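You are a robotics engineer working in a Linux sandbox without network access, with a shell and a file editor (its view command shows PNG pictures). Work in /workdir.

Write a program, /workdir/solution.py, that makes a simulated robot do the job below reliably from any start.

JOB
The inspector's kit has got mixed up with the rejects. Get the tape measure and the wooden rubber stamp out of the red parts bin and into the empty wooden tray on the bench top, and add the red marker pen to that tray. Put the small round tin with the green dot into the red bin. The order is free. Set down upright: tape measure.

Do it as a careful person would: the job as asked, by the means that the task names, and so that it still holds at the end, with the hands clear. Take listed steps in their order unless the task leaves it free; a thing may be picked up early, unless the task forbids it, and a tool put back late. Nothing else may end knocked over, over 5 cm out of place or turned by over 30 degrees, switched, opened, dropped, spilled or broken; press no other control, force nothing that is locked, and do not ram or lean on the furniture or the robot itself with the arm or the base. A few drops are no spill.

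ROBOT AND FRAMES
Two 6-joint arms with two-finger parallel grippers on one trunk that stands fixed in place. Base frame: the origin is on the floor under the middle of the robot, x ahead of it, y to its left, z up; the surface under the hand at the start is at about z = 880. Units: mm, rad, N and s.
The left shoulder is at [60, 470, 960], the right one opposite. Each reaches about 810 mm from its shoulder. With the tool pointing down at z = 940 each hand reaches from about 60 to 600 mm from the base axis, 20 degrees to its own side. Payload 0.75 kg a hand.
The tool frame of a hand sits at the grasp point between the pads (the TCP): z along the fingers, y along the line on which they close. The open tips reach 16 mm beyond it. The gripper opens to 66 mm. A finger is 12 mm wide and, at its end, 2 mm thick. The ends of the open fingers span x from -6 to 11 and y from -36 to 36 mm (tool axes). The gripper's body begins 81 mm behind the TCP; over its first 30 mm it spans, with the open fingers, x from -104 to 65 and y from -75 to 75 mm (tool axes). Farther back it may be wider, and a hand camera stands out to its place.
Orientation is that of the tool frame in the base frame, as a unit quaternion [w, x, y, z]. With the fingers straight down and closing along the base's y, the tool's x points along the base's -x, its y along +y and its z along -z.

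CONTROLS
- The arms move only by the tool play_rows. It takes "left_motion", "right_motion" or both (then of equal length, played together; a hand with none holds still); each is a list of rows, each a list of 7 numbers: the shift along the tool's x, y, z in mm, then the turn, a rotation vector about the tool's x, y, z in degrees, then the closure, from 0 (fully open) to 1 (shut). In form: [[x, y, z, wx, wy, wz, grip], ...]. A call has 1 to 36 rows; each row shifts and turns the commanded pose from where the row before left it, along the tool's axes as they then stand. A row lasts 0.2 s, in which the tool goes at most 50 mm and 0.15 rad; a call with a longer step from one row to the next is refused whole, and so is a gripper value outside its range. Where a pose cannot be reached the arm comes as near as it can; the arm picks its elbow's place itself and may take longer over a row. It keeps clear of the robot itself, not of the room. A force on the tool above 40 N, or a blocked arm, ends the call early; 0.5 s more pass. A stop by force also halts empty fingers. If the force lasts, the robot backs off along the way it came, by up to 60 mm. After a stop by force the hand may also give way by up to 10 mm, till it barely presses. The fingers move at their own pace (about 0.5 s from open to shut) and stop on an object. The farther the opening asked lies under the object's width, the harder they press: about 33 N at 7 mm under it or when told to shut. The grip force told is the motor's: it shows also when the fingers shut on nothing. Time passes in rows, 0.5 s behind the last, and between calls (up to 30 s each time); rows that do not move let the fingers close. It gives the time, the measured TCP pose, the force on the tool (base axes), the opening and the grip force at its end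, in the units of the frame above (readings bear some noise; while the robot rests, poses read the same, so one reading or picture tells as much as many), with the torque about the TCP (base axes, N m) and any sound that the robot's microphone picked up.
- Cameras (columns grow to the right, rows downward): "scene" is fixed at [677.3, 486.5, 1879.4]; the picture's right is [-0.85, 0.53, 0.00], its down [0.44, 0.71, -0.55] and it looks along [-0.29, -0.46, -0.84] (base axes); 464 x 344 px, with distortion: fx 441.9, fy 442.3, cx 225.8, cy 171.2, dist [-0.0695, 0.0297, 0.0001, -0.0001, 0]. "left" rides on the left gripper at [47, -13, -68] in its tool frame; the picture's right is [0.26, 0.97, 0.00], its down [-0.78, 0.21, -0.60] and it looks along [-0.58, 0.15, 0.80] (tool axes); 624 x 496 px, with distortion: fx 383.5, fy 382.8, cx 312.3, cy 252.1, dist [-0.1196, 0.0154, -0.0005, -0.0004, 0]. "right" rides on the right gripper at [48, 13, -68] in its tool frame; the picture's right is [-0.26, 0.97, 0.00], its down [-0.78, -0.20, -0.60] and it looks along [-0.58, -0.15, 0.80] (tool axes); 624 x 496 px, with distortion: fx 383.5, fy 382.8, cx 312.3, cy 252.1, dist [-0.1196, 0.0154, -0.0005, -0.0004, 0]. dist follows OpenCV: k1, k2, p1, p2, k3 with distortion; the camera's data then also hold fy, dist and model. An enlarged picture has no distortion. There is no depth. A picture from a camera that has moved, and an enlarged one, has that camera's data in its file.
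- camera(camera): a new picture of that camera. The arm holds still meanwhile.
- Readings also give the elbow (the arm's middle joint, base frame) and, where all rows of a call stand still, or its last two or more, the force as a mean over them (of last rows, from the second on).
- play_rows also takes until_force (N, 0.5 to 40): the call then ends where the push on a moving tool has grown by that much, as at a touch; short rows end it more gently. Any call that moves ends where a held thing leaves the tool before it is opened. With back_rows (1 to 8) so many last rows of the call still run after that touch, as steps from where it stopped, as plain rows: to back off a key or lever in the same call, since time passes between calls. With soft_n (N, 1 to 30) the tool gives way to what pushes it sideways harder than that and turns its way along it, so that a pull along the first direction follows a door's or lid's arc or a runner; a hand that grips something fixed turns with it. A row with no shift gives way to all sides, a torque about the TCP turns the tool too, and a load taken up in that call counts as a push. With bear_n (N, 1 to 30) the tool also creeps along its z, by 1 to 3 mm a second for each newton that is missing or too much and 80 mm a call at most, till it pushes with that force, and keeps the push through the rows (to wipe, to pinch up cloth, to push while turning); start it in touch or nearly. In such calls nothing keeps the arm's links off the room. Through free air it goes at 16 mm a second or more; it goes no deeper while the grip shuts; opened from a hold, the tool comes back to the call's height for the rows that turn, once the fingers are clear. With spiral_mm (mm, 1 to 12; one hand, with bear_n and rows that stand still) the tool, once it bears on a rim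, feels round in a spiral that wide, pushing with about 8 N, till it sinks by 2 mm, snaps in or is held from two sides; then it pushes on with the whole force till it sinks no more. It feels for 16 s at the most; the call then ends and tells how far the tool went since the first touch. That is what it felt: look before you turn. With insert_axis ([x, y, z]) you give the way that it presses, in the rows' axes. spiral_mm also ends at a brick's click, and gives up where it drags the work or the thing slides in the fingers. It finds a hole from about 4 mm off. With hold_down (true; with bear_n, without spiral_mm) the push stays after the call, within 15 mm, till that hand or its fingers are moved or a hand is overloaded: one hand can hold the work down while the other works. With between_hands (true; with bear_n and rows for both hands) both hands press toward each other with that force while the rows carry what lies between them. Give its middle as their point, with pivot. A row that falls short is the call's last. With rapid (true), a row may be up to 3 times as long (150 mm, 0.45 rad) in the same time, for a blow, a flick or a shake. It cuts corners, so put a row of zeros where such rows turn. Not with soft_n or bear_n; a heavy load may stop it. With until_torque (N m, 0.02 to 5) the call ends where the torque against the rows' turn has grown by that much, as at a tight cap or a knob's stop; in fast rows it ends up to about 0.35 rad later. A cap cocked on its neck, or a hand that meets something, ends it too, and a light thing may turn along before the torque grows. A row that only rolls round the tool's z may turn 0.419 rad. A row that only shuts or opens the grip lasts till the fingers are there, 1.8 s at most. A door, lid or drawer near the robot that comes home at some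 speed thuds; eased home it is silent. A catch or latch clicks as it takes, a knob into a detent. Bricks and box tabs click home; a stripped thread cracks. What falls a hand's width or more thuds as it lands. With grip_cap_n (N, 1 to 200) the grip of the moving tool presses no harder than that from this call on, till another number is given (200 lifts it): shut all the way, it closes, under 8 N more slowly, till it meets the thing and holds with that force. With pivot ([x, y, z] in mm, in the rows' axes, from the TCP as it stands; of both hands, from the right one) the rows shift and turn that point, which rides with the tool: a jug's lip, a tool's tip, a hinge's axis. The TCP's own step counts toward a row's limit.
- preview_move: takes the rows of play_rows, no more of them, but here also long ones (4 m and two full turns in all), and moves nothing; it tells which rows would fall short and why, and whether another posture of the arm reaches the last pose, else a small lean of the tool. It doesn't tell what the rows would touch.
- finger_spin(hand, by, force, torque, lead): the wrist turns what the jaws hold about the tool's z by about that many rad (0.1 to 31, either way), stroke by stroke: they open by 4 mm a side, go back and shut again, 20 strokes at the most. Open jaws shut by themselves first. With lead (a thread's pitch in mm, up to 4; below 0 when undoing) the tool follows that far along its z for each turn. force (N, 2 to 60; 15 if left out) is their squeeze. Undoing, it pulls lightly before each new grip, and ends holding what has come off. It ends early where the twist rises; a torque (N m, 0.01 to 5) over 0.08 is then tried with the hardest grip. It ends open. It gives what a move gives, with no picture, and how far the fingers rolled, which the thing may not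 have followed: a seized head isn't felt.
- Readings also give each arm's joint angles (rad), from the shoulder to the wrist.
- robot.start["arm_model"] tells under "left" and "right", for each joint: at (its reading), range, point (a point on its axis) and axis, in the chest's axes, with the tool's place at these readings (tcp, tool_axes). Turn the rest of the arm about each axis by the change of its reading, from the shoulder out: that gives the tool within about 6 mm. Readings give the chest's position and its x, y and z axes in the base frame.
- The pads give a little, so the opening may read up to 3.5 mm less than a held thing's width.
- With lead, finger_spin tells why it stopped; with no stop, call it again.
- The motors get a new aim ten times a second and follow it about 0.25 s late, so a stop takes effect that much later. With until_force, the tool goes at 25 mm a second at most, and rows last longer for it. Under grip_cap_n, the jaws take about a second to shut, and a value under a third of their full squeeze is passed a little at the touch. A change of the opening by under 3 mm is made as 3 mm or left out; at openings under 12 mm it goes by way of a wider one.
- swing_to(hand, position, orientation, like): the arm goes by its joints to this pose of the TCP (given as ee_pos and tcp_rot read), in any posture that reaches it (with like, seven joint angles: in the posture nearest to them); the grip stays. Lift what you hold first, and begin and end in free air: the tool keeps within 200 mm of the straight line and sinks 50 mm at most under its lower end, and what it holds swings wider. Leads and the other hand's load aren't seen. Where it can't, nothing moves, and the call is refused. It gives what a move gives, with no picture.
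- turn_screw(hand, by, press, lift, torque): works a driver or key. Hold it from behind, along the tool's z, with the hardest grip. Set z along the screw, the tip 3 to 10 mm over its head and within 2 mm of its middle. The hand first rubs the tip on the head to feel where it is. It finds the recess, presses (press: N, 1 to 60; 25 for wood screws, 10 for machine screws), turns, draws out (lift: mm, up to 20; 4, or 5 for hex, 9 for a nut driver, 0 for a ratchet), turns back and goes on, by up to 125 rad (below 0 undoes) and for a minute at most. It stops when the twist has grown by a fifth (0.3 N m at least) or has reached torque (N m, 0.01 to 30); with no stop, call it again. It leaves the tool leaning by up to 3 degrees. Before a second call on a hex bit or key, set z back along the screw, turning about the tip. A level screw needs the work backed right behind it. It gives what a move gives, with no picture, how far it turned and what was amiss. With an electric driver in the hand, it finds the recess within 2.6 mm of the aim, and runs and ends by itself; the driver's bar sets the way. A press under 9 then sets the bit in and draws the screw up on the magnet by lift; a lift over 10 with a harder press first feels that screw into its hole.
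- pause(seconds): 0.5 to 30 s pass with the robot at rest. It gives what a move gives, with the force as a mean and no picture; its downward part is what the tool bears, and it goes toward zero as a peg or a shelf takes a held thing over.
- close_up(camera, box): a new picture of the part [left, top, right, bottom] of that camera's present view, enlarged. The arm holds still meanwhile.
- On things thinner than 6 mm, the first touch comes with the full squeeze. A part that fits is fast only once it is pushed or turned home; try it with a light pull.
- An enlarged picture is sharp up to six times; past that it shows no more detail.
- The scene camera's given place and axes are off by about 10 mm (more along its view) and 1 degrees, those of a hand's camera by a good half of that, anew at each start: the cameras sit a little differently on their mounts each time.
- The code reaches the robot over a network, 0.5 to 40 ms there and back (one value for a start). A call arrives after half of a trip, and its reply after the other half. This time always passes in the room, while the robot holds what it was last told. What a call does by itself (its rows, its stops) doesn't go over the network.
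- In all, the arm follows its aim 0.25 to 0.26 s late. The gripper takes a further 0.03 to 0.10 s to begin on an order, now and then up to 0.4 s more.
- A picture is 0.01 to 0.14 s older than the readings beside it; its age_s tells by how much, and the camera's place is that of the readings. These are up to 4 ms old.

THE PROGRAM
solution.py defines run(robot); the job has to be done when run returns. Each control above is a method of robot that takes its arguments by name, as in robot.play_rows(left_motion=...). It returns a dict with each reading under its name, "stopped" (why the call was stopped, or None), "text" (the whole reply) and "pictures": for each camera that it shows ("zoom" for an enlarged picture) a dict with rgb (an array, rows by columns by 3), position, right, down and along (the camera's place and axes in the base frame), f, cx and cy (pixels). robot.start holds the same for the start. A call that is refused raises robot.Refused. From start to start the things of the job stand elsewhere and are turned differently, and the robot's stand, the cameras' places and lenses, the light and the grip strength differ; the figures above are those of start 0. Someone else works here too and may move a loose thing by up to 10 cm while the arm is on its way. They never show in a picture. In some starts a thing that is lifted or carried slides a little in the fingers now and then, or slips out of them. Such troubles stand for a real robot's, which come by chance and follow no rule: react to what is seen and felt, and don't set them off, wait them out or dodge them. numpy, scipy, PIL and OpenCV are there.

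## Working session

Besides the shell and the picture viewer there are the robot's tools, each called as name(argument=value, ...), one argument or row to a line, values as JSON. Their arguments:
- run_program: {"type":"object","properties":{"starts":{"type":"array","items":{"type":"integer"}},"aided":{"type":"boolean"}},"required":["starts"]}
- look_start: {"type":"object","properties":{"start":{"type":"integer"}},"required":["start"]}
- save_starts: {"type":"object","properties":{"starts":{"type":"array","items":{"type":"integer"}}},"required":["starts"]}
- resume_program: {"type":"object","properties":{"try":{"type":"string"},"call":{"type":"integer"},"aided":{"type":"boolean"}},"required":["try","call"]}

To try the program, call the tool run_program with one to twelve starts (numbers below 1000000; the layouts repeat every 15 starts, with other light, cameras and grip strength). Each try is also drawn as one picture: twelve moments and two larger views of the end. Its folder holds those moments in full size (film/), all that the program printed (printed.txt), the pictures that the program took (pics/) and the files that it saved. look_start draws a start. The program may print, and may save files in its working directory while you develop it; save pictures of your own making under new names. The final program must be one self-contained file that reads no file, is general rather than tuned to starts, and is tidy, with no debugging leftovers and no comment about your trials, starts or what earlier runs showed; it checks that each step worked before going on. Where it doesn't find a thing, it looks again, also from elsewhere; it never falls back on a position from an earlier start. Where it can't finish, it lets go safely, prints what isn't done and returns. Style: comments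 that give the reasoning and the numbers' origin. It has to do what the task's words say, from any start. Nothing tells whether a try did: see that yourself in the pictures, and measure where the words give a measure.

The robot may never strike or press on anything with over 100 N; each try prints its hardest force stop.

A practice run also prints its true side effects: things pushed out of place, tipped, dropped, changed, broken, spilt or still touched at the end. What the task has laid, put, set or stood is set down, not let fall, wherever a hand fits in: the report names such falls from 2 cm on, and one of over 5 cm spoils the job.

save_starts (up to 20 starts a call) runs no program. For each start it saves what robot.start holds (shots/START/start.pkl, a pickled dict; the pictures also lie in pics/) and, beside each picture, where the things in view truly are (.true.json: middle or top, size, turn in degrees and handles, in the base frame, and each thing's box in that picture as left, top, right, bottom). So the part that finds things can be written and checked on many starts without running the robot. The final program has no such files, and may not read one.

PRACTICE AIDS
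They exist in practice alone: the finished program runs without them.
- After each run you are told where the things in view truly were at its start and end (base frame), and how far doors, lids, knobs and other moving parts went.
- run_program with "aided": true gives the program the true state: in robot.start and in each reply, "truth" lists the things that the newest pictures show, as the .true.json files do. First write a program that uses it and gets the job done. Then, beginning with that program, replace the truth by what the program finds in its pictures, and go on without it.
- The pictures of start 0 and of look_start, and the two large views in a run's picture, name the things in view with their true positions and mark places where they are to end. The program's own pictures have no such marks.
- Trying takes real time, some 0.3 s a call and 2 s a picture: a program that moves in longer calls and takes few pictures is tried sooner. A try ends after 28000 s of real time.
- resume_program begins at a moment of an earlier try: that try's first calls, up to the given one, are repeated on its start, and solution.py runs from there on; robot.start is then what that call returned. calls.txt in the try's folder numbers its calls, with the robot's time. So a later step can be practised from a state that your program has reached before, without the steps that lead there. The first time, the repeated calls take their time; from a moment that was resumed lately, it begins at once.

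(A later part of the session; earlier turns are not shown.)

```bash
cd /workdir && cat src/30_view.py src/35_find.py
```

```text
# ---------------------------------------------------------------------------------- pictures

class View:
    """One picture, undistorted and white-balanced, with its camera's pose and colour maps."""

    def __init__(self, picture, grey=None):
        axes = np.stack([picture["right"], picture["down"], picture["along"]], 1)
        self.camera = pose(Rotation.from_matrix(axes).as_matrix(), picture["position"])
        self.f, self.centre = picture["f"], np.array([picture["cx"], picture["cy"]], float)
        rgb = picture["rgb"]
        height, width = rgb.shape[:2]
        self.valid = np.ones((height, width), bool)
        if picture.get("dist") is not None:
            border = int(0.07 * width)  # room for the corners that the lens has pulled in
            lens = np.array([[self.f, 0, self.centre[0]],
                             [0, picture["fy"], self.centre[1]], [0, 0, 1]])
            self.centre += border
            ideal = np.array([[self.f, 0, self.centre[0]], [0, self.f, self.centre[1]], [0, 0, 1]])
            x, y = cv2.initUndistortRectifyMap(
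                lens, np.array(picture["dist"], float), None, ideal,
                (width + 2 * border, height + 2 * border), cv2.CV_32FC1)
            rgb = cv2.remap(rgb, x, y, cv2.INTER_LINEAR, borderMode=cv2.BORDER_REPLICATE)
            self.valid = (x > 1) & (y > 1) & (x < width - 2) & (y < height - 2)
        self.free = self.valid  # pixels that the hand's own fingers do not cover
        self.covered = np.zeros_like(self.valid)  # pixels that the hand's load may cover
        rgb = cv2.GaussianBlur(rgb.astype(np.float32), (0, 0), 0.8)
        self.grey = self.bench_grey(rgb) if grey is None else grey
        gain = 140 / self.grey
        self.rgb = np.minimum(rgb * gain, 250 * gain.min()).astype(np.float32)  # glare stays white
        self.maps = self.colour_maps()
        self.to_edge = self.edge_distance()

    def bench_grey(self, rgb):
        """The colour of the grey bench, which is the brighter half of what has little colour."""
        pixels = rgb[self.valid][::7]
        tint = np.linalg.norm(np.diff(np.log(pixels + 4), axis=1), axis=1)
        pixels = pixels[(tint < 0.25) & (pixels[:, 1] > 50)]
        return np.median(pixels[pixels[:, 1] >= np.percentile(pixels[:, 1], 40)], axis=0)

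    def colour_maps(self):
        """How much each pixel is of each colour, 0 to 1. The hand's shadow takes up to two thirds
        of the light, so hues are ratios of channels, and darkness comes in grades. The limits lie
        between the values measured on the things and on their grounds."""
        log = np.log(self.rgb + 3)
        rg, gb = log[..., 0] - log[..., 1], log[..., 1] - log[..., 2]
        value = self.rgb.max(2)
        lit = ramp(value, 12, 24)
        wood = ramp(gb, 0.12, 0.3) * ramp(rg, 0.04, 0.13) * ramp(gb - 0.6 * rg, -0.03, 0.1) * lit
        pale_green = ramp(self.rgb[..., 1] - self.rgb[..., 0], 6, 15)  # under the glare of metal
        return {
            "red": ramp(rg - 0.9 * np.maximum(gb, 0), 0.08, 0.35) * lit,
            "wood": wood,
            "blue": ramp(-gb, 0.15, 0.35) * ramp(rg + gb, 0.45, 0.2) * ramp(self.rgb[..., 2], 18, 30),
            "green": np.maximum(ramp(-rg, 0.05, 0.15), pale_green) * ramp(gb, -0.02, 0.05) * lit,
            "plain": np.minimum(ramp(np.hypot(rg, gb), 0.45, 0.25), 1 - wood),
            "dark": ramp(value, 115, 25),
        }

    def edge_distance(self):
        """Pixels to the nearest sharp edge. Things have such edges, shadows have none; the
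        scale of brightness is one on which the grain is about even."""
        level = cv2.GaussianBlur(400 * np.log(self.rgb / 35 + 1), (0, 0), 1)
        slopes = [cv2.Sobel(level, cv2.CV_32F, *order).astype(np.int16) for order in ((1, 0), (0, 1))]
        return cv2.distanceTransform(~cv2.Canny(*slopes, 55, 85, L2gradient=True), cv2.DIST_L2, 3)

    def in_camera(self, points):
        return (points - self.camera[:3, 3]) @ self.camera[:3, :3]

    def project(self, points):
        local = self.in_camera(points)
        return local[..., :2] / np.maximum(local[..., 2:], 1) * self.f + self.centre

    def at_height(self, pixel, z):
        ray = self.camera[:3, :3] @ np.r_[(pixel - self.centre) / self.f, 1]
        return self.camera[:3, 3] + ray * (z - self.camera[2, 3]) / min(ray[2], -1e-3)

    def sample(self, image, pixels):
        """The image's values at an array of places; 0 outside the picture."""
        if pixels.size == 0:
            return np.zeros(pixels.shape[:-1], np.float32)
        rows = pixels.reshape(len(pixels), -1, 2).astype(np.float32)
        values = cv2.remap(np.asarray(image, np.float32), rows, None, cv2.INTER_LINEAR)
        return values.reshape(pixels.shape[:-1])

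    def silhouette(self, corners, near=12.0):
        """The corners that outline a convex body, after cutting it off just before the lens."""
        depth = self.in_camera(corners)[:, 2]
        front = depth > near
        if not front.any():
            return None
        i, j = np.nonzero(front[:, None] & ~front)
        share = ((depth[i] - near) / (depth[i] - depth[j]))[:, None]
        corners = np.vstack([corners[front], corners[i] + share * (corners[j] - corners[i])])
        order = cv2.convexHull(self.project(corners).astype(np.float32), returnPoints=False)
        return corners[order[:, 0]]

    def mask(self, bodies, grow=0):
        mask = np.zeros(self.valid.shape, np.uint8)
        for rim in map(self.silhouette, bodies):
            if rim is not None:
                cv2.fillPoly(mask, [np.round(self.project(rim) * 8).astype(np.int32)], 1, shift=3)
        return cv2.dilate(mask, np.ones((2 * grow + 1,) * 2, np.uint8)) > 0

    def depth_of(self, solids, frame):
        """For each pixel, how far along the view the solids begin."""
        depth = np.full(self.valid.shape, 1e4, np.float32)
        eye = inv(frame) @ self.camera
        for solid in solids:
            v, u = np.nonzero(self.mask([apply(frame, solid.corners)]))
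            height = solid.planes[:, :3] @ eye[:3, 3] + solid.planes[:, 3]
            facing = height > 0
            if len(u) and facing.any():
                rays = np.c_[(np.c_[u, v] - self.centre) / self.f, np.ones(len(u))]
                slope = rays @ (solid.planes[facing, :3] @ eye[:3, :3]).T
                entry = (height[facing] / np.maximum(-slope, 1e-6)).max(1)
                farthest = self.in_camera(apply(frame, solid.corners))[:, 2].max()
                depth[v, u] = np.minimum(depth[v, u], np.minimum(entry, farthest))
        return depth

    def outline(self, bodies, spacing=7):
        """Points on the joint outline of convex bodies, and its outward normals in pixels."""
        points, normals = [np.zeros((0, 3))], [np.zeros((0, 2))]
        for rim in map(self.silhouette, bodies):
            if rim is None:
                continue
            pixels, depth = self.project(rim), self.in_camera(rim)[:, 2]
            sides = np.roll(pixels, -1, 0) - pixels
            lengths = np.linalg.norm(sides, axis=1)
            starts = np.r_[0, np.cumsum(lengths)]
            along = np.arange(spacing / 2, starts[-1], max(spacing, starts[-1] / 2000))
            i = np.searchsorted(starts, along, "right") - 1
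            j = (i + 1) % len(rim)
            t = (along - starts[i]) / lengths[i]
            t = t * depth[i] / (t * depth[i] + (1 - t) * depth[j])  # even in the picture
            points.append(rim[i] + t[:, None] * (rim[j] - rim[i]))
            normals.append(sides[i][:, ::-1] * [1, -1] / lengths[i, None])
        points, normals = np.vstack(points), np.vstack(normals)
        pixels = self.project(points)
        keep = ((self.sample(self.free, pixels) > 0.9)
                & (self.sample(self.mask(bodies), pixels + 2.5 * normals) < 0.1))
        return points[keep], normals[keep]

    def match(self, bodies, inside, outside, level, reach):
        """Pairs points of the bodies' outline with the step from inside to outside that lies
        within reach pixels of each. The step's exact place is where level falls fastest."""
        points, normals = self.outline(bodies)
        pixels = self.project(points)
        shifts = np.arange(-reach, reach + 1)

        def along(image, offsets):
            return self.sample(image, pixels[:, None] + offsets[..., None] * normals[:, None])

        def fall(image):  # mean of the 4 pixels before each shift less that of the 4 behind
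            line = along(image, np.arange(-reach - 4, reach + 5)[None])
            return sum(line[:, k:k + len(shifts)] * np.sign(4 - k) / 4 for k in range(9))

        strength = np.minimum(fall(inside), -fall(outside))
        best = np.argmax(strength * (1 - 0.4 * (shifts / reach) ** 2), axis=1)
        offset, fine = shifts[best].astype(float), np.arange(-3, 3.1, 0.5)
        for _ in range(2):
            drop = np.maximum(-np.diff(along(level, offset[:, None] + fine), axis=1), 0) ** 2
            offset += np.clip(drop @ (fine[1:] - 0.25) / (drop.sum(1) + 1e-6), -1.5, 1.5)
        good = strength[np.arange(len(best)), best] > 0.4
        return points[good], normals[good], (pixels + offset[:, None] * normals)[good]


def robust_fit(misfit, x, prior, information, scale):
    """Gauss-Newton steps on misfits in pixels, with Cauchy weights and a Gaussian prior.
    Neighbouring outline points share their errors, so each counts as if 3 pixels unsure.
    Returns the estimate and its information matrix."""
    for _ in range(3):
        error = misfit(x)
        jacobian = np.stack([(misfit(x + 1e-4 * unit) - error) / 1e-4
                             for unit in np.eye(len(x))], 1)
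        weighted = jacobian.T / (1 + (error / scale) ** 2) / max(3, scale) ** 2
        total = information + weighted @ jacobian
        x = x - np.linalg.solve(total, weighted @ error + information @ (x - prior))
    return x, total


def fit_mount(view, mount, gap):
    """The hand camera's true pose in the tool frame, from the outline of the black fingers."""
    x, black = np.zeros(6), ramp(view.rgb.max(2), 85, 25)
    information = np.diag(np.array([7, 4, 7, 0.007, 0.007, 0.007]) ** -2.0)

    def misfit(x):
        view.camera = pose(rot(x[3:]) @ mount[:3, :3], mount[:3, 3] + x[:3])
        return ((view.project(points) - found) * normals).sum(1)

    view.camera = mount
    for reach in (70, 60, 50, 40, 25, 15, 8, 4):
        matched = view.match(finger_corners(gap, -30), black * view.valid,
                             (1 - black) * view.valid, -view.rgb[..., 1], reach)
        points, normals, found = (a[matched[0][:, 2] > -22] for a in matched)  # not the cut end
        x, _ = robust_fit(misfit, x, np.zeros(6), information, max(reach / 5, 0.7))
        misfit(x)
    return view.camera


# ----------------------------------------------------------------------------- finding things

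Verdict = namedtuple("Verdict", "score frame quality share")
NOTHING = Verdict(-np.inf, None, 0, 0)
# Qualities (up to 3): empty places stay under the first, look-alikes under the second.
PLAUSIBLE = 0.5
CONVINCING = {"bin": 1.0, "tray": 1.0, "tape": 1.15, "stamp": 0.8, "pen": 1.0, "tin": 0.7}
# The turns to search, where not all are: a parts bin has its open front toward the worker.
YAWS = {"bin": range(-60, 61, 30), "tray": range(0, 180, 30), "tin": [0]}


def bodies_of(name, frame):
    return [apply(frame, solid.corners) for solid in SHAPES[name]]


def middle_of(name, frame):
    return apply(frame, MIDDLES[name][None])[0]


def evidence_for(view, name, poses, anchor):
    """For each of the thing's colours, how far each pixel speaks for (up to 1) or against (down
    to -1) such a part being there. What the known ground shows anyway says nothing for it."""
    m = view.maps
    if name in LANDMARKS:
        colour = SHAPES[name][0].colour
        return {colour: 2 * m[colour] - 1, "label": 0 * m[colour]}
    others = {other: view.mask(bodies_of(other, frame), 2)
              for other, frame in poses.items() if other != name}
    nowhere = np.zeros_like(view.valid)
    in_bin, in_tray = others.pop("bin", nowhere), others.pop("tray", nowhere)
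    contained = in_bin | in_tray
    bench = view.mask([apply(anchor, box((BENCH_FRONT, 150), (-800, 500), [0]))])
    bench &= ~view.mask([apply(anchor, EQUIPMENT[0].corners)])
    taken = np.any([~(contained | bench), *others.values()], axis=0)
    plain, blue = m["plain"], m["blue"]
    dark = m["dark"] * (1 - 0.4 * np.maximum(m["red"], m["wood"]))  # not just ground in shadow
    foreign = np.where(contained, 2 * plain - 1, plain - 1)  # grey says nothing on the bench
    case = 2 * np.max([dark, blue, plain * contained], axis=0) - 1
    evidence = {
        "case": case - blue / 2,
        "face": case / 2 + blue,
        "knob": 2 * np.maximum(dark, 0.7 * plain * contained) - 1 - 2 * blue,
        "block": np.minimum(2 * np.maximum(m["wood"], plain * in_bin) - 1, ~in_tray | in_bin),
        "cap": np.minimum(2 * m["red"] - 1, ~in_bin),
        "barrel": foreign + (1 - 2 * dark) * plain / 4,
        "dot": 2 * m["green"] - 1,
        "metal": foreign - m["green"],
    }
    return {solid.colour: np.clip(evidence[solid.colour], -1, ~taken) for solid in SHAPES[name]}


def blobs(view, evidence, part, count=3):
    """Pixels where a patch of the part's size stands out, best first. They are looked for on a
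    plan of the bench in 3 mm cells, where that size is the same everywhere."""
    x, y = np.meshgrid(np.arange(150, 600, 3.0), np.arange(-620, 620, 3.0))
    points = np.stack([x, y, np.full(x.shape, BENCH_Z + part.corners[:, 2].mean())], -1)
    pixels = view.project(points)
    plan = view.sample(np.maximum(evidence, 0) * view.free, pixels)
    size = np.sort(np.ptp(part.corners, axis=0))[1] / 3
    contrast = cv2.GaussianBlur(plan, (0, 0), size / 4) - cv2.GaussianBlur(plan, (0, 0), size)
    peaks = (contrast > 0.1) & (contrast == cv2.dilate(contrast, np.ones((int(size) + 9,) * 2)))
    return pixels[peaks][np.argsort(-contrast[peaks])[:count]]


class Matcher:
    """Scores poses of a thing by painting its parts over the evidence in a window that reaches
    span mm beyond the given poses. The window has 200 cells along its longer side at the most."""

    def __init__(self, view, name, evidence, frames, span, hidden):
        self.view, self.name = view, name
        self.splits = np.cumsum([len(solid.corners) for solid in SHAPES[name]])[:-1]
        self.labels = [3 + list(evidence).index(solid.colour) for solid in SHAPES[name]]
        pixels = view.project(apply(np.array(frames), CORNERS[name])).reshape(-1, 2)
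        per_mm = view.f / max(view.in_camera(middle_of(name, frames[0]))[2], 60)
        margin, size = span * per_mm + 10, np.array(view.valid.shape[::-1])
        self.origin = np.clip(pixels.min(0) - margin, -size / 2, size)
        extent = np.clip(pixels.max(0) + margin, self.origin + 20, 1.5 * size) - self.origin
        self.scale = min(200 / extent.max(), 1.5)
        self.shape = tuple((extent[::-1] * self.scale).astype(int))
        # Layer 0 is unpainted. Layer 1 is a halo round the thing, where its main colour must end.
        # Layer 2 is its outline, which must lie on an edge within the shapes' error of 1.5 mm.
        # Layers 3 and 4 are its main and its second colour.
        main, second = evidence.values()
        on_edge = np.exp(-(view.to_edge / (0.7 + 0.8 * per_mm + 0.7 / self.scale)) ** 2)
        layers = np.array([
            cv2.warpAffine((layer * (view.free & ~hidden)).astype(np.float32),
                           np.c_[np.eye(2), -self.origin] * self.scale, self.shape[::-1]).ravel()
            for layer in (1, -np.maximum(main, 0), 2 * on_edge - 1, main, second)])
        self.seen, self.layers = layers[0], layers

    def paint(self, frame):
        """The cells that the thing covers in a pose, and the layer that each of them shows."""
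        points = apply(frame, CORNERS[self.name])
        depths = np.split(self.view.in_camera(points)[:, 2], self.splits)
        rims = []
        for part, depth in zip(np.split(points, self.splits), depths):
            part = part if depth.min() > 12 else self.view.silhouette(part)
            pixels = -np.ones((1, 2)) * 999 if part is None else self.view.project(part)
            rims.append(cv2.convexHull(((pixels - self.origin) * self.scale * 8).astype(np.int32)))
        label = np.zeros(self.shape, np.uint8)
        cv2.polylines(label, rims, True, 1, thickness=10, shift=3)
        cv2.polylines(label, rims, True, 2, thickness=2, shift=3)
        for k in np.argsort([-depth.mean() for depth in depths]):
            cv2.fillConvexPoly(label, rims[k], self.labels[k], shift=3)
        cells = np.flatnonzero(label)
        return cells, label.ravel()[cells]

    def score(self, frame):
        """The evidence for a pose. Each layer counts by its mean, so that a large shadow does
        not outweigh a small coloured part; only parts that are very small count less."""
        cells, labels = self.paint(frame)
        sums, sizes = np.bincount(labels, self.layers[labels, cells], 5), np.bincount(labels, None, 5)
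        sizes[3:] += sizes[3:].sum() // 8
        return sums / (sizes + 1) @ (0, 0.3, 0.5, 1, 0.7)

    def climb(self, frame, moves, step):
        """The best pose that is reached by the moves, each a function of pose and step."""
        best = self.score(frame)
        for _ in range(8):
            before = best
            for move in moves:
                for tried in (move(frame, step), move(frame, -step)):
                    score = self.score(tried)
                    if score > best:
                        frame, best = tried, score
                        break
            if best == before:
                break
        return best, frame

    def search(self, frames, moves, step, finest=0.5):
        """Climbs from the best few poses in ever finer steps, dropping half of them each time."""
        frames = sorted(frames, key=self.score)[-8:]
        while step >= finest:
            climbed = sorted((self.climb(frame, moves, step) for frame in frames),
                             key=lambda result: -result[0])
            frames, step = [frame for _, frame in climbed[:(len(climbed) + 1) // 2]], step / 2
        return self.judge(frames[0])

    def judge(self, frame):
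        """Whether the evidence bears a pose out, and what share of the thing is in sight. The
        limits lie between the means found at the things' places and those at empty places."""
        cells, labels = self.paint(frame)
        sums, seen, sizes = (np.bincount(labels, weights, 5) for weights in (
            self.layers[labels, cells], self.seen[cells], None))
        edges, main, second = sums[2:] / (seen[2:] + 1)
        self.means = np.array([0, edges, main, second, seen[3] / (sizes[3] + 1)])
        # The containers and the tin's dot are told by their colour alone.
        quality = 2 * main if self.name in (*LANDMARKS, "tin") else edges + main + second
        quality *= main > -0.15 and second > -0.35
        share = min(seen[3:].sum() / (sizes[3:].sum() + 1), 1.5 * seen[3] / (sizes[3] + 1))
        return Verdict(self.score(frame), frame, quality, share)
```

```bash
cd /workdir && cat src/40_world.py
```

```text
# ------------------------------------------------------------------------------- world model

# An arm's errors: six joint offsets, the base's shift, the tool's shift and turn. Their spreads
# were measured against the bin and tray; the drift lets the fit follow what this model omits.
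ARM_SPREAD = np.repeat([0.012, 0.04, 3.0, 0.7, 0.005], 3)
DRIFT = np.r_[np.tile(np.repeat([0, 0, 0, 0.15, 0.0005], 3), 2), np.tile([0.3, 0.3, 0.002], 2)]
SLOTS = {"left": slice(0, 15), "right": slice(15, 30), "bin": slice(30, 33), "tray": slice(33, 36)}
OVERVIEW_Z = BENCH_Z + 280  # from lower down, a camera sees too little of a landmark to find it


def told_pose(readings, hand):
    w, x, y, z = readings[hand + "_tcp_rot"]
    return pose(Rotation.from_quat([x, y, z, w]).as_matrix(), readings[hand + "_ee_pos"])


class World:
    """A Kalman filter over the arms' errors and the landmarks, and the things' last poses."""

    def __init__(self):
        self.state = np.zeros(36)
        self.covariance = np.diag(np.r_[ARM_SPREAD, ARM_SPREAD, np.ones(6)] ** 2)
        self.poses = {}
        self.lost = {}  # the last poses of things that were then not seen there
        self.tried = []  # the tool poses of all grasps so far
        self.bin_to_anchor = np.eye(4)
        self.told_mounts, self.mounts, self.greys = {}, {}, {}

    @property
    def last_poses(self):
        return {**self.lost, **self.poses}

    @property
    def anchor(self):
        """Where the bin stood at first, which places the bench's edge and the equipment."""
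        return self.last_poses["bin"] @ self.bin_to_anchor if "bin" in self.last_poses else None

    def supposing(self, name, frame):
        """The world as it would be with a thing moved."""
        world = copy(self)
        world.poses = {**self.poses, name: frame}
        return world

    def lose(self, name):
        if name in self.poses:
            self.lost[name] = self.poses.pop(name)

    def settle(self, name, frame):
        """Sets a pose. What lies in a container goes along with it."""
        for other in LABELS:
            if other in self.poses and self.container_of(other, self.poses[other]) == name:
                self.poses[other] = frame @ inv(self.last_poses[name]) @ self.poses[other]
        self.poses[name] = frame
        self.lost.pop(name, None)

    def container_of(self, name, frame):
        """The container that the middle of a thing in this pose is over, if any."""
        for container in LANDMARKS:
            if container in self.last_poses:
                local = middle_of(name, inv(self.last_poses[container]) @ frame)
                if (np.abs(local[:2]) < INSIDE[container]).all():
                    return container
        return None

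    def share_inside(self, name, frame, container):
        """How much of a thing in this pose lies between the container's walls."""
        local = apply(inv(self.last_poses[container]) @ frame, SHELLS[name])
        return (np.abs(local[:, :2]) < np.add(INSIDE[container], 4)).all(1).mean()

    def is_possible(self, name, frame):
        """Rules out look-alikes: the bin turned round, a tray among the equipment or in the bin,
        and a dark gap between walls, as no tall thing stands across a wall."""
        if name == "bin":
            return frame[0, 0] > 0.4
        if name == "tray":
            return ("bin" in self.poses and (inv(self.anchor) @ frame)[0, 3] < 120
                    and self.share_inside(name, frame, "bin") < 0.1)
        return name not in ("tape", "stamp") or not any(
            0.1 < self.share_inside(name, frame, container) < 0.85
            for container in LANDMARKS if container in self.poses)

    def resting(self, name, frame):
        """The pose, moved up or down on to what lies under it."""
        if name in LANDMARKS:
            return frame
        floor = BENCH_Z + FLOORS.get(self.container_of(name, frame), 0)
        return raised(frame, floor - apply(frame, CORNERS[name])[:, 2].min())

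    # Calibration

    def true_tool(self, hand, told, state=None):
        error = (self.state if state is None else state)[SLOTS[hand]]
        return (pose(place=error[6:9]) @ forward(hand, inverse(hand, told)[0] + error[:6])
                @ pose(rot(error[12:]), error[9:12]))

    def told_tool(self, hand, true):
        error = self.state[SLOTS[hand]]
        bare = pose(place=-error[6:9]) @ true @ inv(pose(rot(error[12:]), error[9:12]))
        return forward(hand, inverse(hand, bare)[0] - error[:6])

    def camera(self, view, state=None):
        return self.true_tool(view.hand, view.told_tool, state) @ self.mounts[view.hand]

    def landmark(self, name, state):
        x, y, yaw = state[SLOTS[name]]
        return flat_pose(x, y, BENCH_Z, yaw)

    def observe(self, hand, picture, told_tool, gap, load):
        """Turns a hand camera's picture into a calibrated view, and learns from it. The load is
        the bodies that the hand holds, in the tool frame."""
        view = View(picture, self.greys.get(hand))
        told_mount = self.told_mounts.setdefault(hand, inv(told_tool) @ view.camera)
        view.hand, view.told_tool = hand, view.camera @ inv(told_mount)  # as the picture was taken
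        if hand not in self.mounts:
            self.mounts[hand], self.greys[hand] = fit_mount(view, told_mount, gap), view.grey
        view.camera = self.mounts[hand]
        view.free = view.valid & ~view.mask(finger_corners(gap, -55) + root_corners(gap), 4)
        view.covered = view.mask(load, 30)
        prior = self.state, self.covariance + np.diag(DRIFT ** 2)
        self.calibrate(view, *prior)
        for name in LANDMARKS:
            if name in self.poses and self.has_moved(view, name):
                self.lose(name)
                self.calibrate(view, *prior)
        for name in LANDMARKS:
            if name not in self.poses and view.camera[2, 3] > OVERVIEW_Z:
                self.enter_landmark(view, name, *prior)
        return view

    def enter_landmark(self, view, name, state, covariance):
        """Finds a landmark, enters it in the prior as 25 mm and 0.1 rad unsure, and fits anew."""
        frame, slot = self.find(view, name).frame, SLOTS[name]
        if frame is not None:
            state[slot] = [*frame[:2, 3], yaw_of(frame)]
            covariance[slot], covariance[:, slot] = 0, 0
            covariance[slot, slot] = np.diag([25, 25, 0.1]) ** 2
            if name == "bin" and self.tried:  # before the work, it is only a better first sight
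                self.bin_to_anchor = inv(frame) @ self.anchor
            self.settle(name, frame)
            self.calibrate(view, state, covariance)

    def has_moved(self, view, name):
        """Whether the landmark fits its place badly, and another one better. In its place it
        scores 0.6 to 1.1 times the share of it that is in sight."""
        known = self.poses[name]
        matcher = self.matcher(view, name, [known], 110)
        there = matcher.judge(known)
        if there.share < 0.35 or there.score > 0.45 * there.share:
            return False
        nearby = matcher.search([known], self.slides(name), 24, 6)
        return max(nearby.score, self.find(view, name).score) > there.score + 0.15

    def spread(self, view, names):
        """How unsure it is, in pixels, where the landmarks show in the view."""
        def pixels(state):
            view.camera = self.camera(view, state)
            return np.concatenate([view.project(self.landmark(name, state)[:3, 3] + [0, 0, 30])
                                   for name in names])

        moved = np.array([pixels(self.state + column)
                          for column in np.linalg.cholesky(self.covariance).T * 0.01])
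        return 100 * np.linalg.norm(moved - pixels(self.state), axis=0).max()

    def calibrate(self, view, state, covariance):
        """Fits the state, from this prior, to the landmarks' outlines, from coarse to fine."""
        def misfit(state):
            view.camera = self.camera(view, state)
            return np.concatenate([
                ((view.project(apply(self.landmark(name, state), points)) - found) * normals).sum(1)
                for name, (points, normals, found) in matches.items()])

        def adopt(state, covariance):
            self.state, self.covariance = state, covariance
            view.camera = self.camera(view)
            for name in set(LANDMARKS) & set(self.poses):
                self.settle(name, self.landmark(name, state))

        adopt(state, covariance)
        names = [name for name in LANDMARKS if name in self.poses
                 and (view.mask(bodies_of(name, self.poses[name])) & view.free).sum() > 2000]
        if not names:
            return
        red, wood, rgb = view.maps["red"], view.maps["wood"], view.rgb
        clear = view.free & ~view.covered & ~view.mask(
            [body for name in LABELS if name in self.poses
             for body in bodies_of(name, self.poses[name])], 3)
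        # Where the two overlap in the picture, the step between them is the nearer one's edge.
        nearer = min(names, key=lambda name: distance(self.poses[name], view.camera))
        steps = {"bin": (red * clear, (1 - red) * (1 - wood * (nearer == "tray")) * clear,
                         rgb[..., 0] - rgb[..., 1]),
                 "tray": (wood * clear, (1 - wood) * (1 - red) * ramp(rgb.max(2), 35, 55) * clear,
                          rgb[..., 0] - rgb[..., 2])}
        widest = 4 + 3 * self.spread(view, names)
        for reach in [r for r in (60, 45, 30, 20, 13, 8, 5, 4) if r < 1.6 * widest]:
            view.camera, matches = self.camera(view), {}
            for name in names:
                points, normals, found = view.match(bodies_of(name, self.poses[name]),
                                                    *steps[name], reach)
                matches[name] = apply(inv(self.poses[name]), points), normals, found
            fitted, information = robust_fit(misfit, self.state, state, np.linalg.inv(covariance),
                                             max(reach / 5, 1.0))
            self.fit = misfit(fitted)
            adopt(fitted, np.linalg.inv(information))

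    # Things

    def matcher(self, view, name, frames, span, evidence=None):
        """A matcher that leaves out the pixels where something else stands in front."""
        hidden, depth = view.covered.copy(), view.in_camera(middle_of(name, frames[0]))[2]
        for other in set(self.poses) - {name}:
            walls = SHAPES[other][other in LANDMARKS:]  # a floor hides nothing
            hidden |= view.depth_of(walls, self.poses[other]) < depth + 100 * (
                name in LANDMARKS and other in LABELS)
        evidence = evidence or evidence_for(view, name, self.poses, self.anchor)
        return Matcher(view, name, evidence, frames, span, hidden)

    def slides(self, name):
        """The ways in which a resting thing can move: along x, along y, round its main part."""
        def shift(direction):
            return lambda frame, step: self.resting(name, pose(place=step * direction) @ frame)

        def turn(frame, step):
            pivot = pose(place=apply(frame, SHAPES[name][0].corners).mean(0))
            return self.resting(name, pivot @ flat_pose(0, 0, 0, step / 70) @ inv(pivot) @ frame)

        return [shift(np.array([1, 0, 0])), shift(np.array([0, 1, 0])), turn][:3 - (name == "tin")]

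    def around(self, name, frame, step):
        """The pose and its neighbours, which keep a search from sticking at the first edge."""
        frames = [frame]
        for move in self.slides(name):
            frames += [move(frame, way * step) for frame in frames for way in (-1, 1)]
        return frames

    def refine(self, view, name, frame, evidence=None):
        """The verdict on the best pose near the given one."""
        step = 16 if name in LANDMARKS else 8
        verdict = self.matcher(view, name, [frame], 3 * step, evidence).search(
            self.around(name, frame, step), self.slides(name), step / 2)
        return verdict if self.is_possible(name, verdict.frame) else verdict._replace(quality=0)

    def sight(self, view, name):
        """Updates a thing's pose from a view, and tells whether the view shows the thing.
        A thing whose place is in plain sight and empty counts as lost until it is found."""
        verdict = NOTHING
        if name in self.poses:
            known = self.poses[name]
            share = self.matcher(view, name, [known], 0).judge(known).share
            if share > 0.25:
                verdict = self.refine(view, name, known)
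            if verdict.quality < PLAUSIBLE or verdict.share < 0.25:
                if share < 0.6:
                    return False
                verdict = NOTHING
                self.lose(name)
        if verdict.quality < CONVINCING[name] and not view.covered.any():
            verdict = max(verdict, self.find(view, name), key=lambda verdict: verdict.score)
        if verdict is not NOTHING:
            self.settle(name, verdict.frame)
        return verdict is not NOTHING

    def candidates(self, view, name, stance, evidence):
        """The best rough poses in a stance, from where patches of the parts' colours are."""
        turns = pose(about(2, np.radians(YAWS.get(name, range(0, 360, 30)))) @ stance)
        parts, step, verdicts = SHAPES[name], 8, []
        if name in LANDMARKS:
            parts, step = [Solid(CORNERS[name], parts[0].colour)], 20
        for part in parts:
            for pixel in blobs(view, evidence[part.colour], part):
                frames = []
                for frame in turns:
                    frame = self.resting(name, raised(frame, BENCH_Z))
                    centre = apply(frame, part.corners).mean(0)
                    shift = view.at_height(pixel, centre[2]) - centre
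                    frames.append(self.resting(name, pose(place=shift) @ frame))
                if name in LANDMARKS:  # they are often partly hidden, which shifts their patch
                    frames = [seed for frame in frames for seed in self.around(name, frame, 30)]
                verdicts.append(self.matcher(view, name, frames, 3 * step, evidence).search(
                    frames, self.slides(name), step, step / 2))
        verdicts = [verdict for verdict in verdicts if self.is_possible(name, verdict.frame)]
        return [verdict.frame for verdict in sorted(verdicts, key=lambda v: -v.score)[:3]]

    def find(self, view, name):
        """The verdict on the thing's pose, if it shows anywhere on the bench in this view. That
        takes better evidence than keeping track of it, and more still if it is to have fallen."""
        evidence, verdicts = evidence_for(view, name, self.poses, self.anchor), [NOTHING]
        for k, stance in enumerate([np.eye(3)] + FALLEN.get(name, []) * (name in self.last_poses)):
            for frame in self.candidates(view, name, stance, evidence):
                verdict = self.refine(view, name, frame, evidence)
                if verdict.share > 0.6:
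                    verdicts.append(verdict._replace(score=verdict.score - 0.15 * (k > 0)))
        best = max(verdicts, key=lambda verdict: verdict.score)
        self.best = best
        return best if best.quality > CONVINCING[name] else NOTHING
```

```bash
cd /workdir && cat src/50_plan.py src/60_arm.py
```

```text
# ---------------------------------------------------------------------------------- planning

ALL_ROUND, LENGTHWISE = np.radians(np.arange(0, 360, 15)), np.array([0, np.pi])
LEANS = np.radians(np.arange(-45, 30, 5))  # beyond +25 degrees the thing is out of the picture
# A thing's width between the pads, the opening for coming down on it, the hand's turns on it,
# and places for the pads' middle with their costs. Tall things are held above their middle, so
# that they hang upright, but deep enough to stay in the fingers if they slide. On flat ones the
# tips stay some 3 mm off the ground.
Grip = namedtuple("Grip", "width opening turns places")
GRIPS = {
    "tape": Grip(32.0, 58.0, LENGTHWISE, {(-2, 0, 35): 0, (-2, 0, 39): 4, (-2, 0, 49): 60}),
    "stamp": Grip(25.5, 50.0, ALL_ROUND, {(0, 0, 46): 0, (0, 0, 52): 10, (0, 0, 58): 14}),
    "pen": Grip(16.0, 44.0, LENGTHWISE, {(3, 0, 8): 0, (-25, 0, 8): 4, (35, 0, 8): 4}),
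    "tin": Grip(52.0, FULL_GAP, ALL_ROUND, {(0, 0, 7.5): 0}),
}
SLIDES = {"tape": 28.0, "stamp": 28.0, "pen": 12.0, "tin": 12.0}  # any more and it is let go
GOALS = {"pen": "tray", "stamp": "tray", "tape": "tray", "tin": "bin"}
# The flat pen goes in before the tall things stand in the way, and the bin is empty when the tin
# comes. Within a stage the order is planned.
STAGES = (("pen",), ("tape", "stamp"), ("tin",))
# Preferred spots in the containers (y toward the left arm), which leave room for the others.
SPOTS = {"pen": (0, -38), "tape": (0, 28), "stamp": (0, 28), "tin": (0, 0)}
LENGTH = np.arange(-90, 91, 12.0)  # places along a container
LEAST_ROOM = 3.0  # the calibrated hand is within about 2 mm of its aim
HOVER = 55.0  # above a grasp, this keeps the tips over every thing's top
RUN_IN = 20.0  # a descent this long has every joint moving against its friction
RELAY_COST = 12.0  # a second grasp is as bad as having only 7 mm of room
Move = namedtuple("Move", "cost name hand grasp spot")


def release_gap(name):
    return min(GRIPS[name].width + 16, FULL_GAP)


def crowding(room):
    """The cost of passing this near to something: it begins at 16 mm and is steep under 9."""
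    cost = (np.maximum(16 - room, 0) / 4) ** 2 + np.maximum(9 - room, 0) ** 2
    return np.where(room < LEAST_ROOM, np.inf, cost)


def strain(hand, tools):
    """A cost that keeps the arm off its limits and the fingers near the vertical."""
    q, reach = inverse(hand, tools)
    cost = (3 * (1 + tools[..., 2, 2]) + (np.maximum(reach - 560, 0) / 17) ** 2
            + (np.maximum(330 - reach, 0) / 30) ** 2 + (np.maximum(0.8 - q[..., 4], 0) / 0.2) ** 2
            + (np.maximum(np.abs(q[..., 5]) - 2.5, 0) / 0.3) ** 2 + 0.05 * np.abs(q[..., 5]))
    return np.where(reachable(hand, tools), cost, np.inf)


def stance_for(name, frame):
    """How a thing that is taken from this pose is set down, with its middle over the origin:
    the tape measure upright, the others as they lie."""
    turn = np.eye(3) if name == "tape" else about(2, -yaw_of(frame)) @ frame[:3, :3]
    lowest = (CORNERS[name] @ turn.T)[:, 2].min()
    return pose(turn, -np.r_[(turn @ MIDDLES[name])[:2], lowest])


class Planner:
    """Chooses grasps, set-downs and ways for moving one thing among all the others."""

    CELL, ORIGIN, SIZE = 2.5, np.array([140.0, -680.0, BENCH_Z]), (224, 544, 152)

    def __init__(self, world, name=None):
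        """Fills a grid over the bench with the distance to the nearest obstacle, up to 30 mm.
        Floors are left out, as fingertips and things are meant to come close to them."""
        self.world, self.name = world, name
        self.field = np.full(self.SIZE, 30, np.float32)
        obstacles = [(frame, solid) for other, frame in world.last_poses.items()
                     if other != name for solid in SHAPES[other][other in LANDMARKS:]]
        if world.anchor is not None:
            obstacles += [(world.anchor, solid) for solid in EQUIPMENT]
        for frame, solid in obstacles:
            corners = apply(frame, solid.corners)
            low, high = self.cell(corners.min(0) - 30), self.cell(corners.max(0) + 30) + 1
            x, y, z = np.ix_(*(start + self.CELL * np.arange(a, b)
                               for start, a, b in zip(self.ORIGIN, low, high)))
            gap = reduce(np.maximum, (np.float32(a * x + b * y) + np.float32(c * z + d)
                                      for a, b, c, d in solid.planes @ inv(frame)))
            part = self.field[tuple(map(slice, low, high))]
            np.minimum(part, gap, out=part)

    def cell(self, points):
        cells = ((points - self.ORIGIN) / self.CELL + 0.5).astype(np.int32)
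        return np.clip(cells, 0, np.array(self.SIZE) - 1)

    def room(self, frames, points):
        """For each frame, how far the points that ride with it stay from all obstacles."""
        return np.concatenate([
            self.field[tuple(self.cell(apply(batch, points)).T)].min(0)
            for batch in np.split(frames, range(200, len(frames), 200))])

    def hand_room(self, tools, gap):
        """The hand's room on its way straight down to the poses, and while it shuts there."""
        rooms = [self.room(raised(tools, height), hand_points(gap)) for height in (0, 25, 50)]
        rooms += [self.room(tools, finger_points(between))
                  for between in np.arange(GRIPS[self.name].width, gap, 12)]
        above_floors = apply(tools, HAND_BODY)[..., 2].min(-1) - BENCH_Z - FLOORS["tray"]
        return np.min(rooms + [above_floors], axis=0)

    def grasps(self, frame):
        """Tool poses that shut the fingers level on the thing, and their costs. The axes are:
        place on the thing, turn, lean."""
        grip = GRIPS[self.name]
        across = about(2, grip.turns)[:, :, 1] @ frame[:3, :3].T
        across = across[np.abs(across[:, 2]) < 0.05]
        yaws = np.arctan2(-across[:, 0], across[:, 1])
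        places = apply(frame, np.array(list(grip.places), float))
        tools = pointing_down(places[:, None, None], yaws[:, None], LEANS) @ pose(place=-PAD)
        costs = np.array(list(grip.places.values()))[:, None, None]
        for tried in self.world.tried:  # glare or a blind spot would spoil a like try again
            same_lean = np.abs(tools[..., 2, 0] - tried[2, 0]) < 0.2
            same_turn = tools[..., :3, 1] @ tried[:3, 1] > 0.9
            costs = costs + (distance(tools, tried) < 30) * (4 * same_lean + 4 * same_turn)
        return tools, costs

    def container_spots(self, frame, band=LENGTH):
        """Poses inside its container for the thing taken from a pose, with their costs."""
        goal = GOALS[self.name]
        container = self.world.last_poses[goal]
        if (SHOULDER["left"] - container[:3, 3]) @ container[:3, 1] < 0:
            container = container @ flat_pose(0, 0, 0, np.pi)
        x, y, yaw = combinations(band, np.arange(-48, 49, 8), ALL_ROUND)
        local = flat_pose(x, y, FLOORS[goal], yaw) @ stance_for(self.name, frame)
        inside = (np.abs(apply(local, CORNERS[self.name])[..., :2]) < INSIDE[goal]).all((1, 2))
        spots = container @ local
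        cost = np.linalg.norm((np.c_[x, y] - SPOTS[self.name]) * [1, 2], axis=1) / 40
        cost += np.sin(yaw) ** 2 * {"pen": 10, "tape": 3, "stamp": 1, "tin": 0}[self.name]
        if self.name == "tape":  # lengthwise on a single rib of the tray it would lean
            inside &= np.abs(np.cos(yaw)) > 0.3
        # The tray may overhang the bench, and must not be pressed down out there.
        inside &= (inv(self.world.anchor) @ spots)[:, 0, 3] > BENCH_FRONT + 15
        return spots[inside], cost[inside]

    def bench_spots(self, frame, hands):
        """Poses on the open bench, with costs that keep them near these arms and off the edge."""
        x, y, yaw = combinations(np.arange(BENCH_FRONT + 35, 100, 15), np.arange(-450, 300, 15),
                                 ALL_ROUND[::2])
        local = flat_pose(x, y, 0, yaw) @ stance_for(self.name, frame)
        margin = apply(local, CORNERS[self.name])[..., 0].min(1) - BENCH_FRONT
        spots = self.world.anchor @ local
        far = np.max([np.linalg.norm(spots[:, :3, 3] - SHOULDER[hand], axis=1) for hand in hands], 0)
        free = (margin > 15) & (far < (660 if len(hands) > 1 else 450))
        free[free] = [self.world.container_of(self.name, spot) is None for spot in spots[free]]
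        cost = np.maximum(far - 560, 0) / 20 + (np.maximum(60 - margin, 0) / 16) ** 2
        if self.name in ("tape", "pen"):  # a hand leans along their length
            cost += 4 * np.cos(yaw_of(spots)) ** 2
        return spots[free], (cost + distance(spots, frame) / 200)[free]

    def best_set_down(self, hand, frame, grasps, costs, spots, spot_costs):
        """The cheapest pair of a grasp and a spot, as (cost, grasp, spot). A long roll of the
        wrist between the two poses costs too, as it swings the thing over in a leaning hand."""
        spot_costs = spot_costs + crowding(np.min(
            [self.room(raised(spots, height), SHELLS[self.name]) for height in (0, 60)], axis=0))
        spots, spot_costs = spots[spot_costs < np.inf], spot_costs[spot_costs < np.inf]
        i, j = combinations(np.flatnonzero(costs < np.inf), np.arange(len(spots)))
        tools = spots[j] @ grasps[i]
        roll = inverse(hand, tools)[0][:, 5] - inverse(hand, frame @ grasps)[0][i, 5]
        base = costs[i] + spot_costs[j] + strain(hand, tools) + roll ** 2 * (1.02 + tools[:, 2, 2])
        bound = base.copy()
        fit = bound < np.inf
        bound[fit] += crowding(self.room(tools[fit], HAND_BODY[::30]))  # quick and too lenient
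        order, best = np.argsort(bound), (np.inf, None, None)
        for batch in np.split(order, range(50, len(order), 50)):
            if not len(batch) or bound[batch[0]] >= best[0]:
                break
            total = base[batch] + crowding(self.hand_room(tools[batch], release_gap(self.name)))
            if total.min() < best[0]:
                k = batch[total.argmin()]
                best = total.min(), grasps[i[k]], spots[j[k]]
        return best

    def best_move(self, frame, spots, spot_costs):
        """The hand, the grasp and the spot that serve best to move the thing from a pose."""
        moves = [Move(np.inf, self.name, None, None, None)]
        tools, place_costs = self.grasps(frame)
        for hand in HANDS:
            costs = place_costs + strain(hand, tools)
            fit = costs < np.inf
            if fit.any():
                costs[fit] += crowding(self.hand_room(tools[fit], GRIPS[self.name].opening))
                by_lean = costs.reshape(-1, len(LEANS))  # the best few for each lean will do
                by_lean[by_lean > np.sort(by_lean, 0)[:1 if self.name == "tin" else 4][-1]] = np.inf
                cost, grasp, spot = self.best_set_down(
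                    hand, frame, inv(frame) @ tools.reshape(-1, 4, 4), by_lean.ravel(), spots,
                    spot_costs)
                moves.append(Move(cost, self.name, hand, grasp, spot))
        return min(moves, key=lambda move: move.cost)

    @cached_property
    def relays(self):
        """The best moves to the open bench: to where the other hand can take the thing over, and
        to where the same hand can grip it anew at another lean."""
        frame = self.world.poses[self.name]
        return [self.best_move(frame, *self.bench_spots(frame, hands))
                for hands in (HANDS, ["left" if frame[1, 3] > 0 else "right"])]

    def best_route(self, band):
        """The cost and the moves that take the thing home, directly or by way of the bench."""
        frame = self.world.poses[self.name]
        homes = self.container_spots(frame, band)
        direct = self.best_move(frame, *homes)
        cost, route = direct.cost, [direct]
        for first in self.relays if cost > RELAY_COST else []:
            if first.cost + RELAY_COST < cost:
                second = self.best_move(first.spot, *homes)
                if first.cost + RELAY_COST + second.cost < cost:
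                    cost, route = first.cost + RELAY_COST + second.cost, [first, second]
        return cost, route

    def way(self, hand, start, end, body, load):
        """The legs from start to end: up, across and down, as low as leaves 22 mm of room.
        Body and load are points in the tool frame; the load may hang lower than it should."""
        best, lowest = (-np.inf, None), max(start[2, 3], end[2, 3])
        for extra, pull in zip(*combinations(np.arange(0, max(1210 - lowest, 1), 15), (0, 100))):
            up, down = (shaft(hand, tool, lowest + extra - tool[2, 3]) for tool in (start, end))
            across = path_between(hand, up[-1], down[-1])
            if pull:  # a bow toward the robot, away from the tall equipment
                via = within_reach(hand, pose(place=(-pull, 0, 0)) @ across[len(across) // 2])
                across = path_between(hand, up[-1], via) + path_between(hand, via, down[-1])
            tools = np.array(up[-1:] + across)
            room = self.room(tools, body).min()
            if len(load):
                room = min(room, self.room(tools, load).min(),
                           self.room(raised(tools, -SLIDES[self.name]), load).min() + 12)
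            if room > best[0]:
                best = room, (up, across, down[::-1])
            if room >= 22:
                break
        return best[1]


def next_move(world, names):
    """The first move of the cheapest plan for these things; None if none can be moved. Only a
    small part of the tray may be in an arm's reach, and the first thing must not block it for
    the second, so each order is tried with the first thing in each quarter of the tray."""
    plans = []
    for first, *others in permutations(names):
        planner = Planner(world, first)
        for band in np.split(LENGTH, 4 if others else 1):
            plans.append((*planner.best_route(band), others))
    best = (np.inf, None)
    for cost, route, others in sorted(plans, key=lambda plan: plan[0]):
        if cost < best[0]:
            supposed = world.supposing(route[0].name, route[-1].spot)
            cost += sum(min(Planner(supposed, name).best_route(LENGTH)[0], 1000) for name in others)
            best = min(best, (cost, route[0]), key=lambda plan: plan[0])
    return best[1]


# -------------------------------------------------------------------------------------- arms

# How far a joint trails its command, fitted to the readings: half its dead band, and what each
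# mm of the wrist's overhang adds to the shoulder's dead band and to its sag.
SLACK = np.array([0.002, 0.006, 0.005, 0.002, 0.002, 0.002])
SLACK_PER_MM, SAG_PER_MM = np.outer([2.3e-5, -7e-5], [0, 1, 0, 0, 0, 0])


class Setback(Exception):
    """A step did not work out; the thing has to be looked at and planned for anew."""


class Arm:
    """Moves one hand to true poses, making up for its reading errors, sag and friction."""

    def __init__(self, robot, world, hand):
        self.robot, self.world, self.hand = robot, world, hand
        self.readings = robot.start
        self.aim = self.told  # the commanded pose, from which rows go on
        self.heading = np.zeros(6)  # the way in which each joint went last
        self.offset = np.zeros(6)  # what the joints trail by, beyond the model
        self.offset -= self.lead(self.joints(self.told))
        self.opening = self.gap
        self.carrying = None  # the move whose thing is between the fingers

    @property
    def told(self):
        return told_pose(self.readings, self.hand)

    @property
    def tool(self):
        return self.world.true_tool(self.hand, self.told)

    @property
    def gap(self):
        return self.readings[self.hand + "_finger_gap"]

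    def joints(self, told):
        return inverse(self.hand, told)[0]

    def lead(self, q):
        """How far the command has to be ahead of these joint angles."""
        overhang = (about(1, q[1]) @ UPPER_ARM)[0] + FOREARM * np.sin(q[1] + q[2])
        return (self.offset + SAG_PER_MM * overhang
                + self.heading * (SLACK + SLACK_PER_MM * overhang))

    def play(self, steps):
        """Plays pose steps as rows, and tells why the robot stopped them, if it did."""
        grip = float(np.clip(1 - self.opening / FULL_GAP, 0, 1))
        rows = [[*step[:3, 3].tolist(), *np.degrees(rotvec(step[:3, :3])).tolist(), grip]
                for step in steps]
        for first in range(0, len(rows), 36):
            self.readings = self.robot.play_rows(**{self.hand + "_motion": rows[first:first + 36]})
            if self.readings["stopped"]:
                self.aim = self.told
                return self.readings["stopped"]
        return None

    def steps_along(self, path):
        """The steps of the command that take the joints through true poses."""
        q, steps = self.joints(self.told), []
        for tool in path:
            q, before = self.joints(self.world.told_tool(self.hand, tool)), q
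            self.heading = np.where(np.abs(q - before) > 0.001, np.sign(q - before), self.heading)
            aims = [self.joints(self.aim), q + self.lead(q)]
            end = forward(self.hand, aims[1])
            count = int(max(distance(self.aim, end) / 42, angle_between(self.aim, end) / 0.14)) + 1
            for joints in np.linspace(*aims, count + 1)[1:]:
                aim = forward(self.hand, joints)
                steps.append(inv(self.aim) @ aim)
                self.aim = aim
        return steps + [np.eye(4)]

    def follow(self, path, touching=False):
        """Goes through true poses. With the arm stretched, friction alone reads as up to 36 N
        and may trip the robot's stop at 40 N, so there a stopped move is taken up again."""
        for _ in range(2 if touching else 6):
            stopped = self.play(self.steps_along(path))
            self.check_load()
            q, reach = inverse(self.hand, self.told)
            if not stopped or reach < 560:
                break
            path = path[np.linalg.norm(self.joints(np.array(path)) - self.joints(self.tool),
                                       axis=1).argmin():]
        if not touching:  # in touch, a lag tells nothing about the joints
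            if stopped:
                raise Setback(stopped)
            self.offset += self.joints(self.aim) - q - self.lead(q)

    def check_load(self):
        move = self.carrying
        if move and self.gap < GRIPS[move.name].width / 3:
            self.carrying = None
            self.world.lost[move.name] = self.world.resting(move.name, self.tool @ inv(move.grasp))
            raise Setback(f"the {LABELS[move.name]} slipped out of the fingers")

    def set_opening(self, opening):
        self.opening, tool = opening, self.tool
        if self.play([np.eye(4)] * 2):  # a stop halts the fingers and lets the arm sag
            self.follow([tool, tool], touching=True)

    def reach(self, path, within=None, tries=4):
        """Follows a path; with within, it corrects until the hand is that near the end."""
        self.follow(path)
        for _ in range(tries if within else 0):
            if distance(self.tool, path[-1]) < within and angle_between(self.tool, path[-1]) < 0.02:
                break
            self.follow(path[-1:])

    def move(self, goal, step, within=None, tries=4):
        self.reach(path_between(self.hand, self.tool, within_reach(self.hand, goal), step),
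                   within, tries)

    def lift(self, height):
        self.reach(shaft(self.hand, self.tool, height, 8)[1:])

    def travel(self, goal, within=None):
        """Goes to the goal over whatever stands between."""
        move = self.carrying
        load = apply(inv(move.grasp), SHELLS[move.name]) if move else []
        up, across, down = Planner(self.world, move and move.name).way(
            self.hand, self.tool, goal, hand_points(self.gap), load)
        if distance(up[0], up[-1]) > 5:
            self.reach(up[1:], 6, 2)
        if distance(down[0], down[-1]) > 5:
            self.reach(across, 6, 2)
            self.reach(down[1:], within)
        else:
            self.reach(across + down[-1:], within)

    def nudge(self, height):
        """Shifts the command straight up or down, whatever the hand has done so far."""
        aim, self.aim = self.aim, raised(self.aim, height)
        stopped = self.play([inv(aim) @ self.aim, np.eye(4)])
        self.check_load()
        return stopped

    def touch_down(self, goal, slide):
        """Lowers the load by feel, from RUN_IN above where it would touch if it had slid. The
        force reading is too rough for that, but the arm is soft (about 1.5 N a mm): the load
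        stands when the hand stays behind its command. Friction can hold the hand back as well,
        so no joint may turn back on the way, and a touch high up needs three steps of proof."""
        self.follow(shaft(self.hand, raised(goal, slide), RUN_IN, 6)[::-1], touching=True)
        heights, stops = [self.tool[2, 3] - goal[2, 3]], 0
        while heights[-1] > -15 and len(heights) < 30:
            stopped = self.nudge(-4)
            heights.append(self.tool[2, 3] - goal[2, 3])
            if stopped:  # friction may have done that, so the proof begins anew
                heights, stops = heights[-1:], stops + 1
                if heights[-1] < 4 or stops == 5:
                    break
            steps = 2 if heights[-1] < 8 else 3
            sunk = heights[-1 - steps] - heights[-1] if len(heights) > steps else np.inf
            if sunk < 1.25 * steps:
                self.nudge(3 * steps - sunk)  # takes most of the pressure off
                break

    def look(self):
        picture = self.robot.camera(camera=self.hand)["pictures"][self.hand]
        move, load = self.carrying, []
        if move:  # the thing covers the picture from where it should hang to where it may
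            held = self.tool @ inv(move.grasp)
            load = [np.vstack(corners) for corners in zip(*(
                bodies_of(move.name, inv(self.tool) @ raised(held, -slide))
                for slide in (0, SLIDES[move.name])))]
        return self.world.observe(self.hand, picture, self.told, self.gap, load)
```

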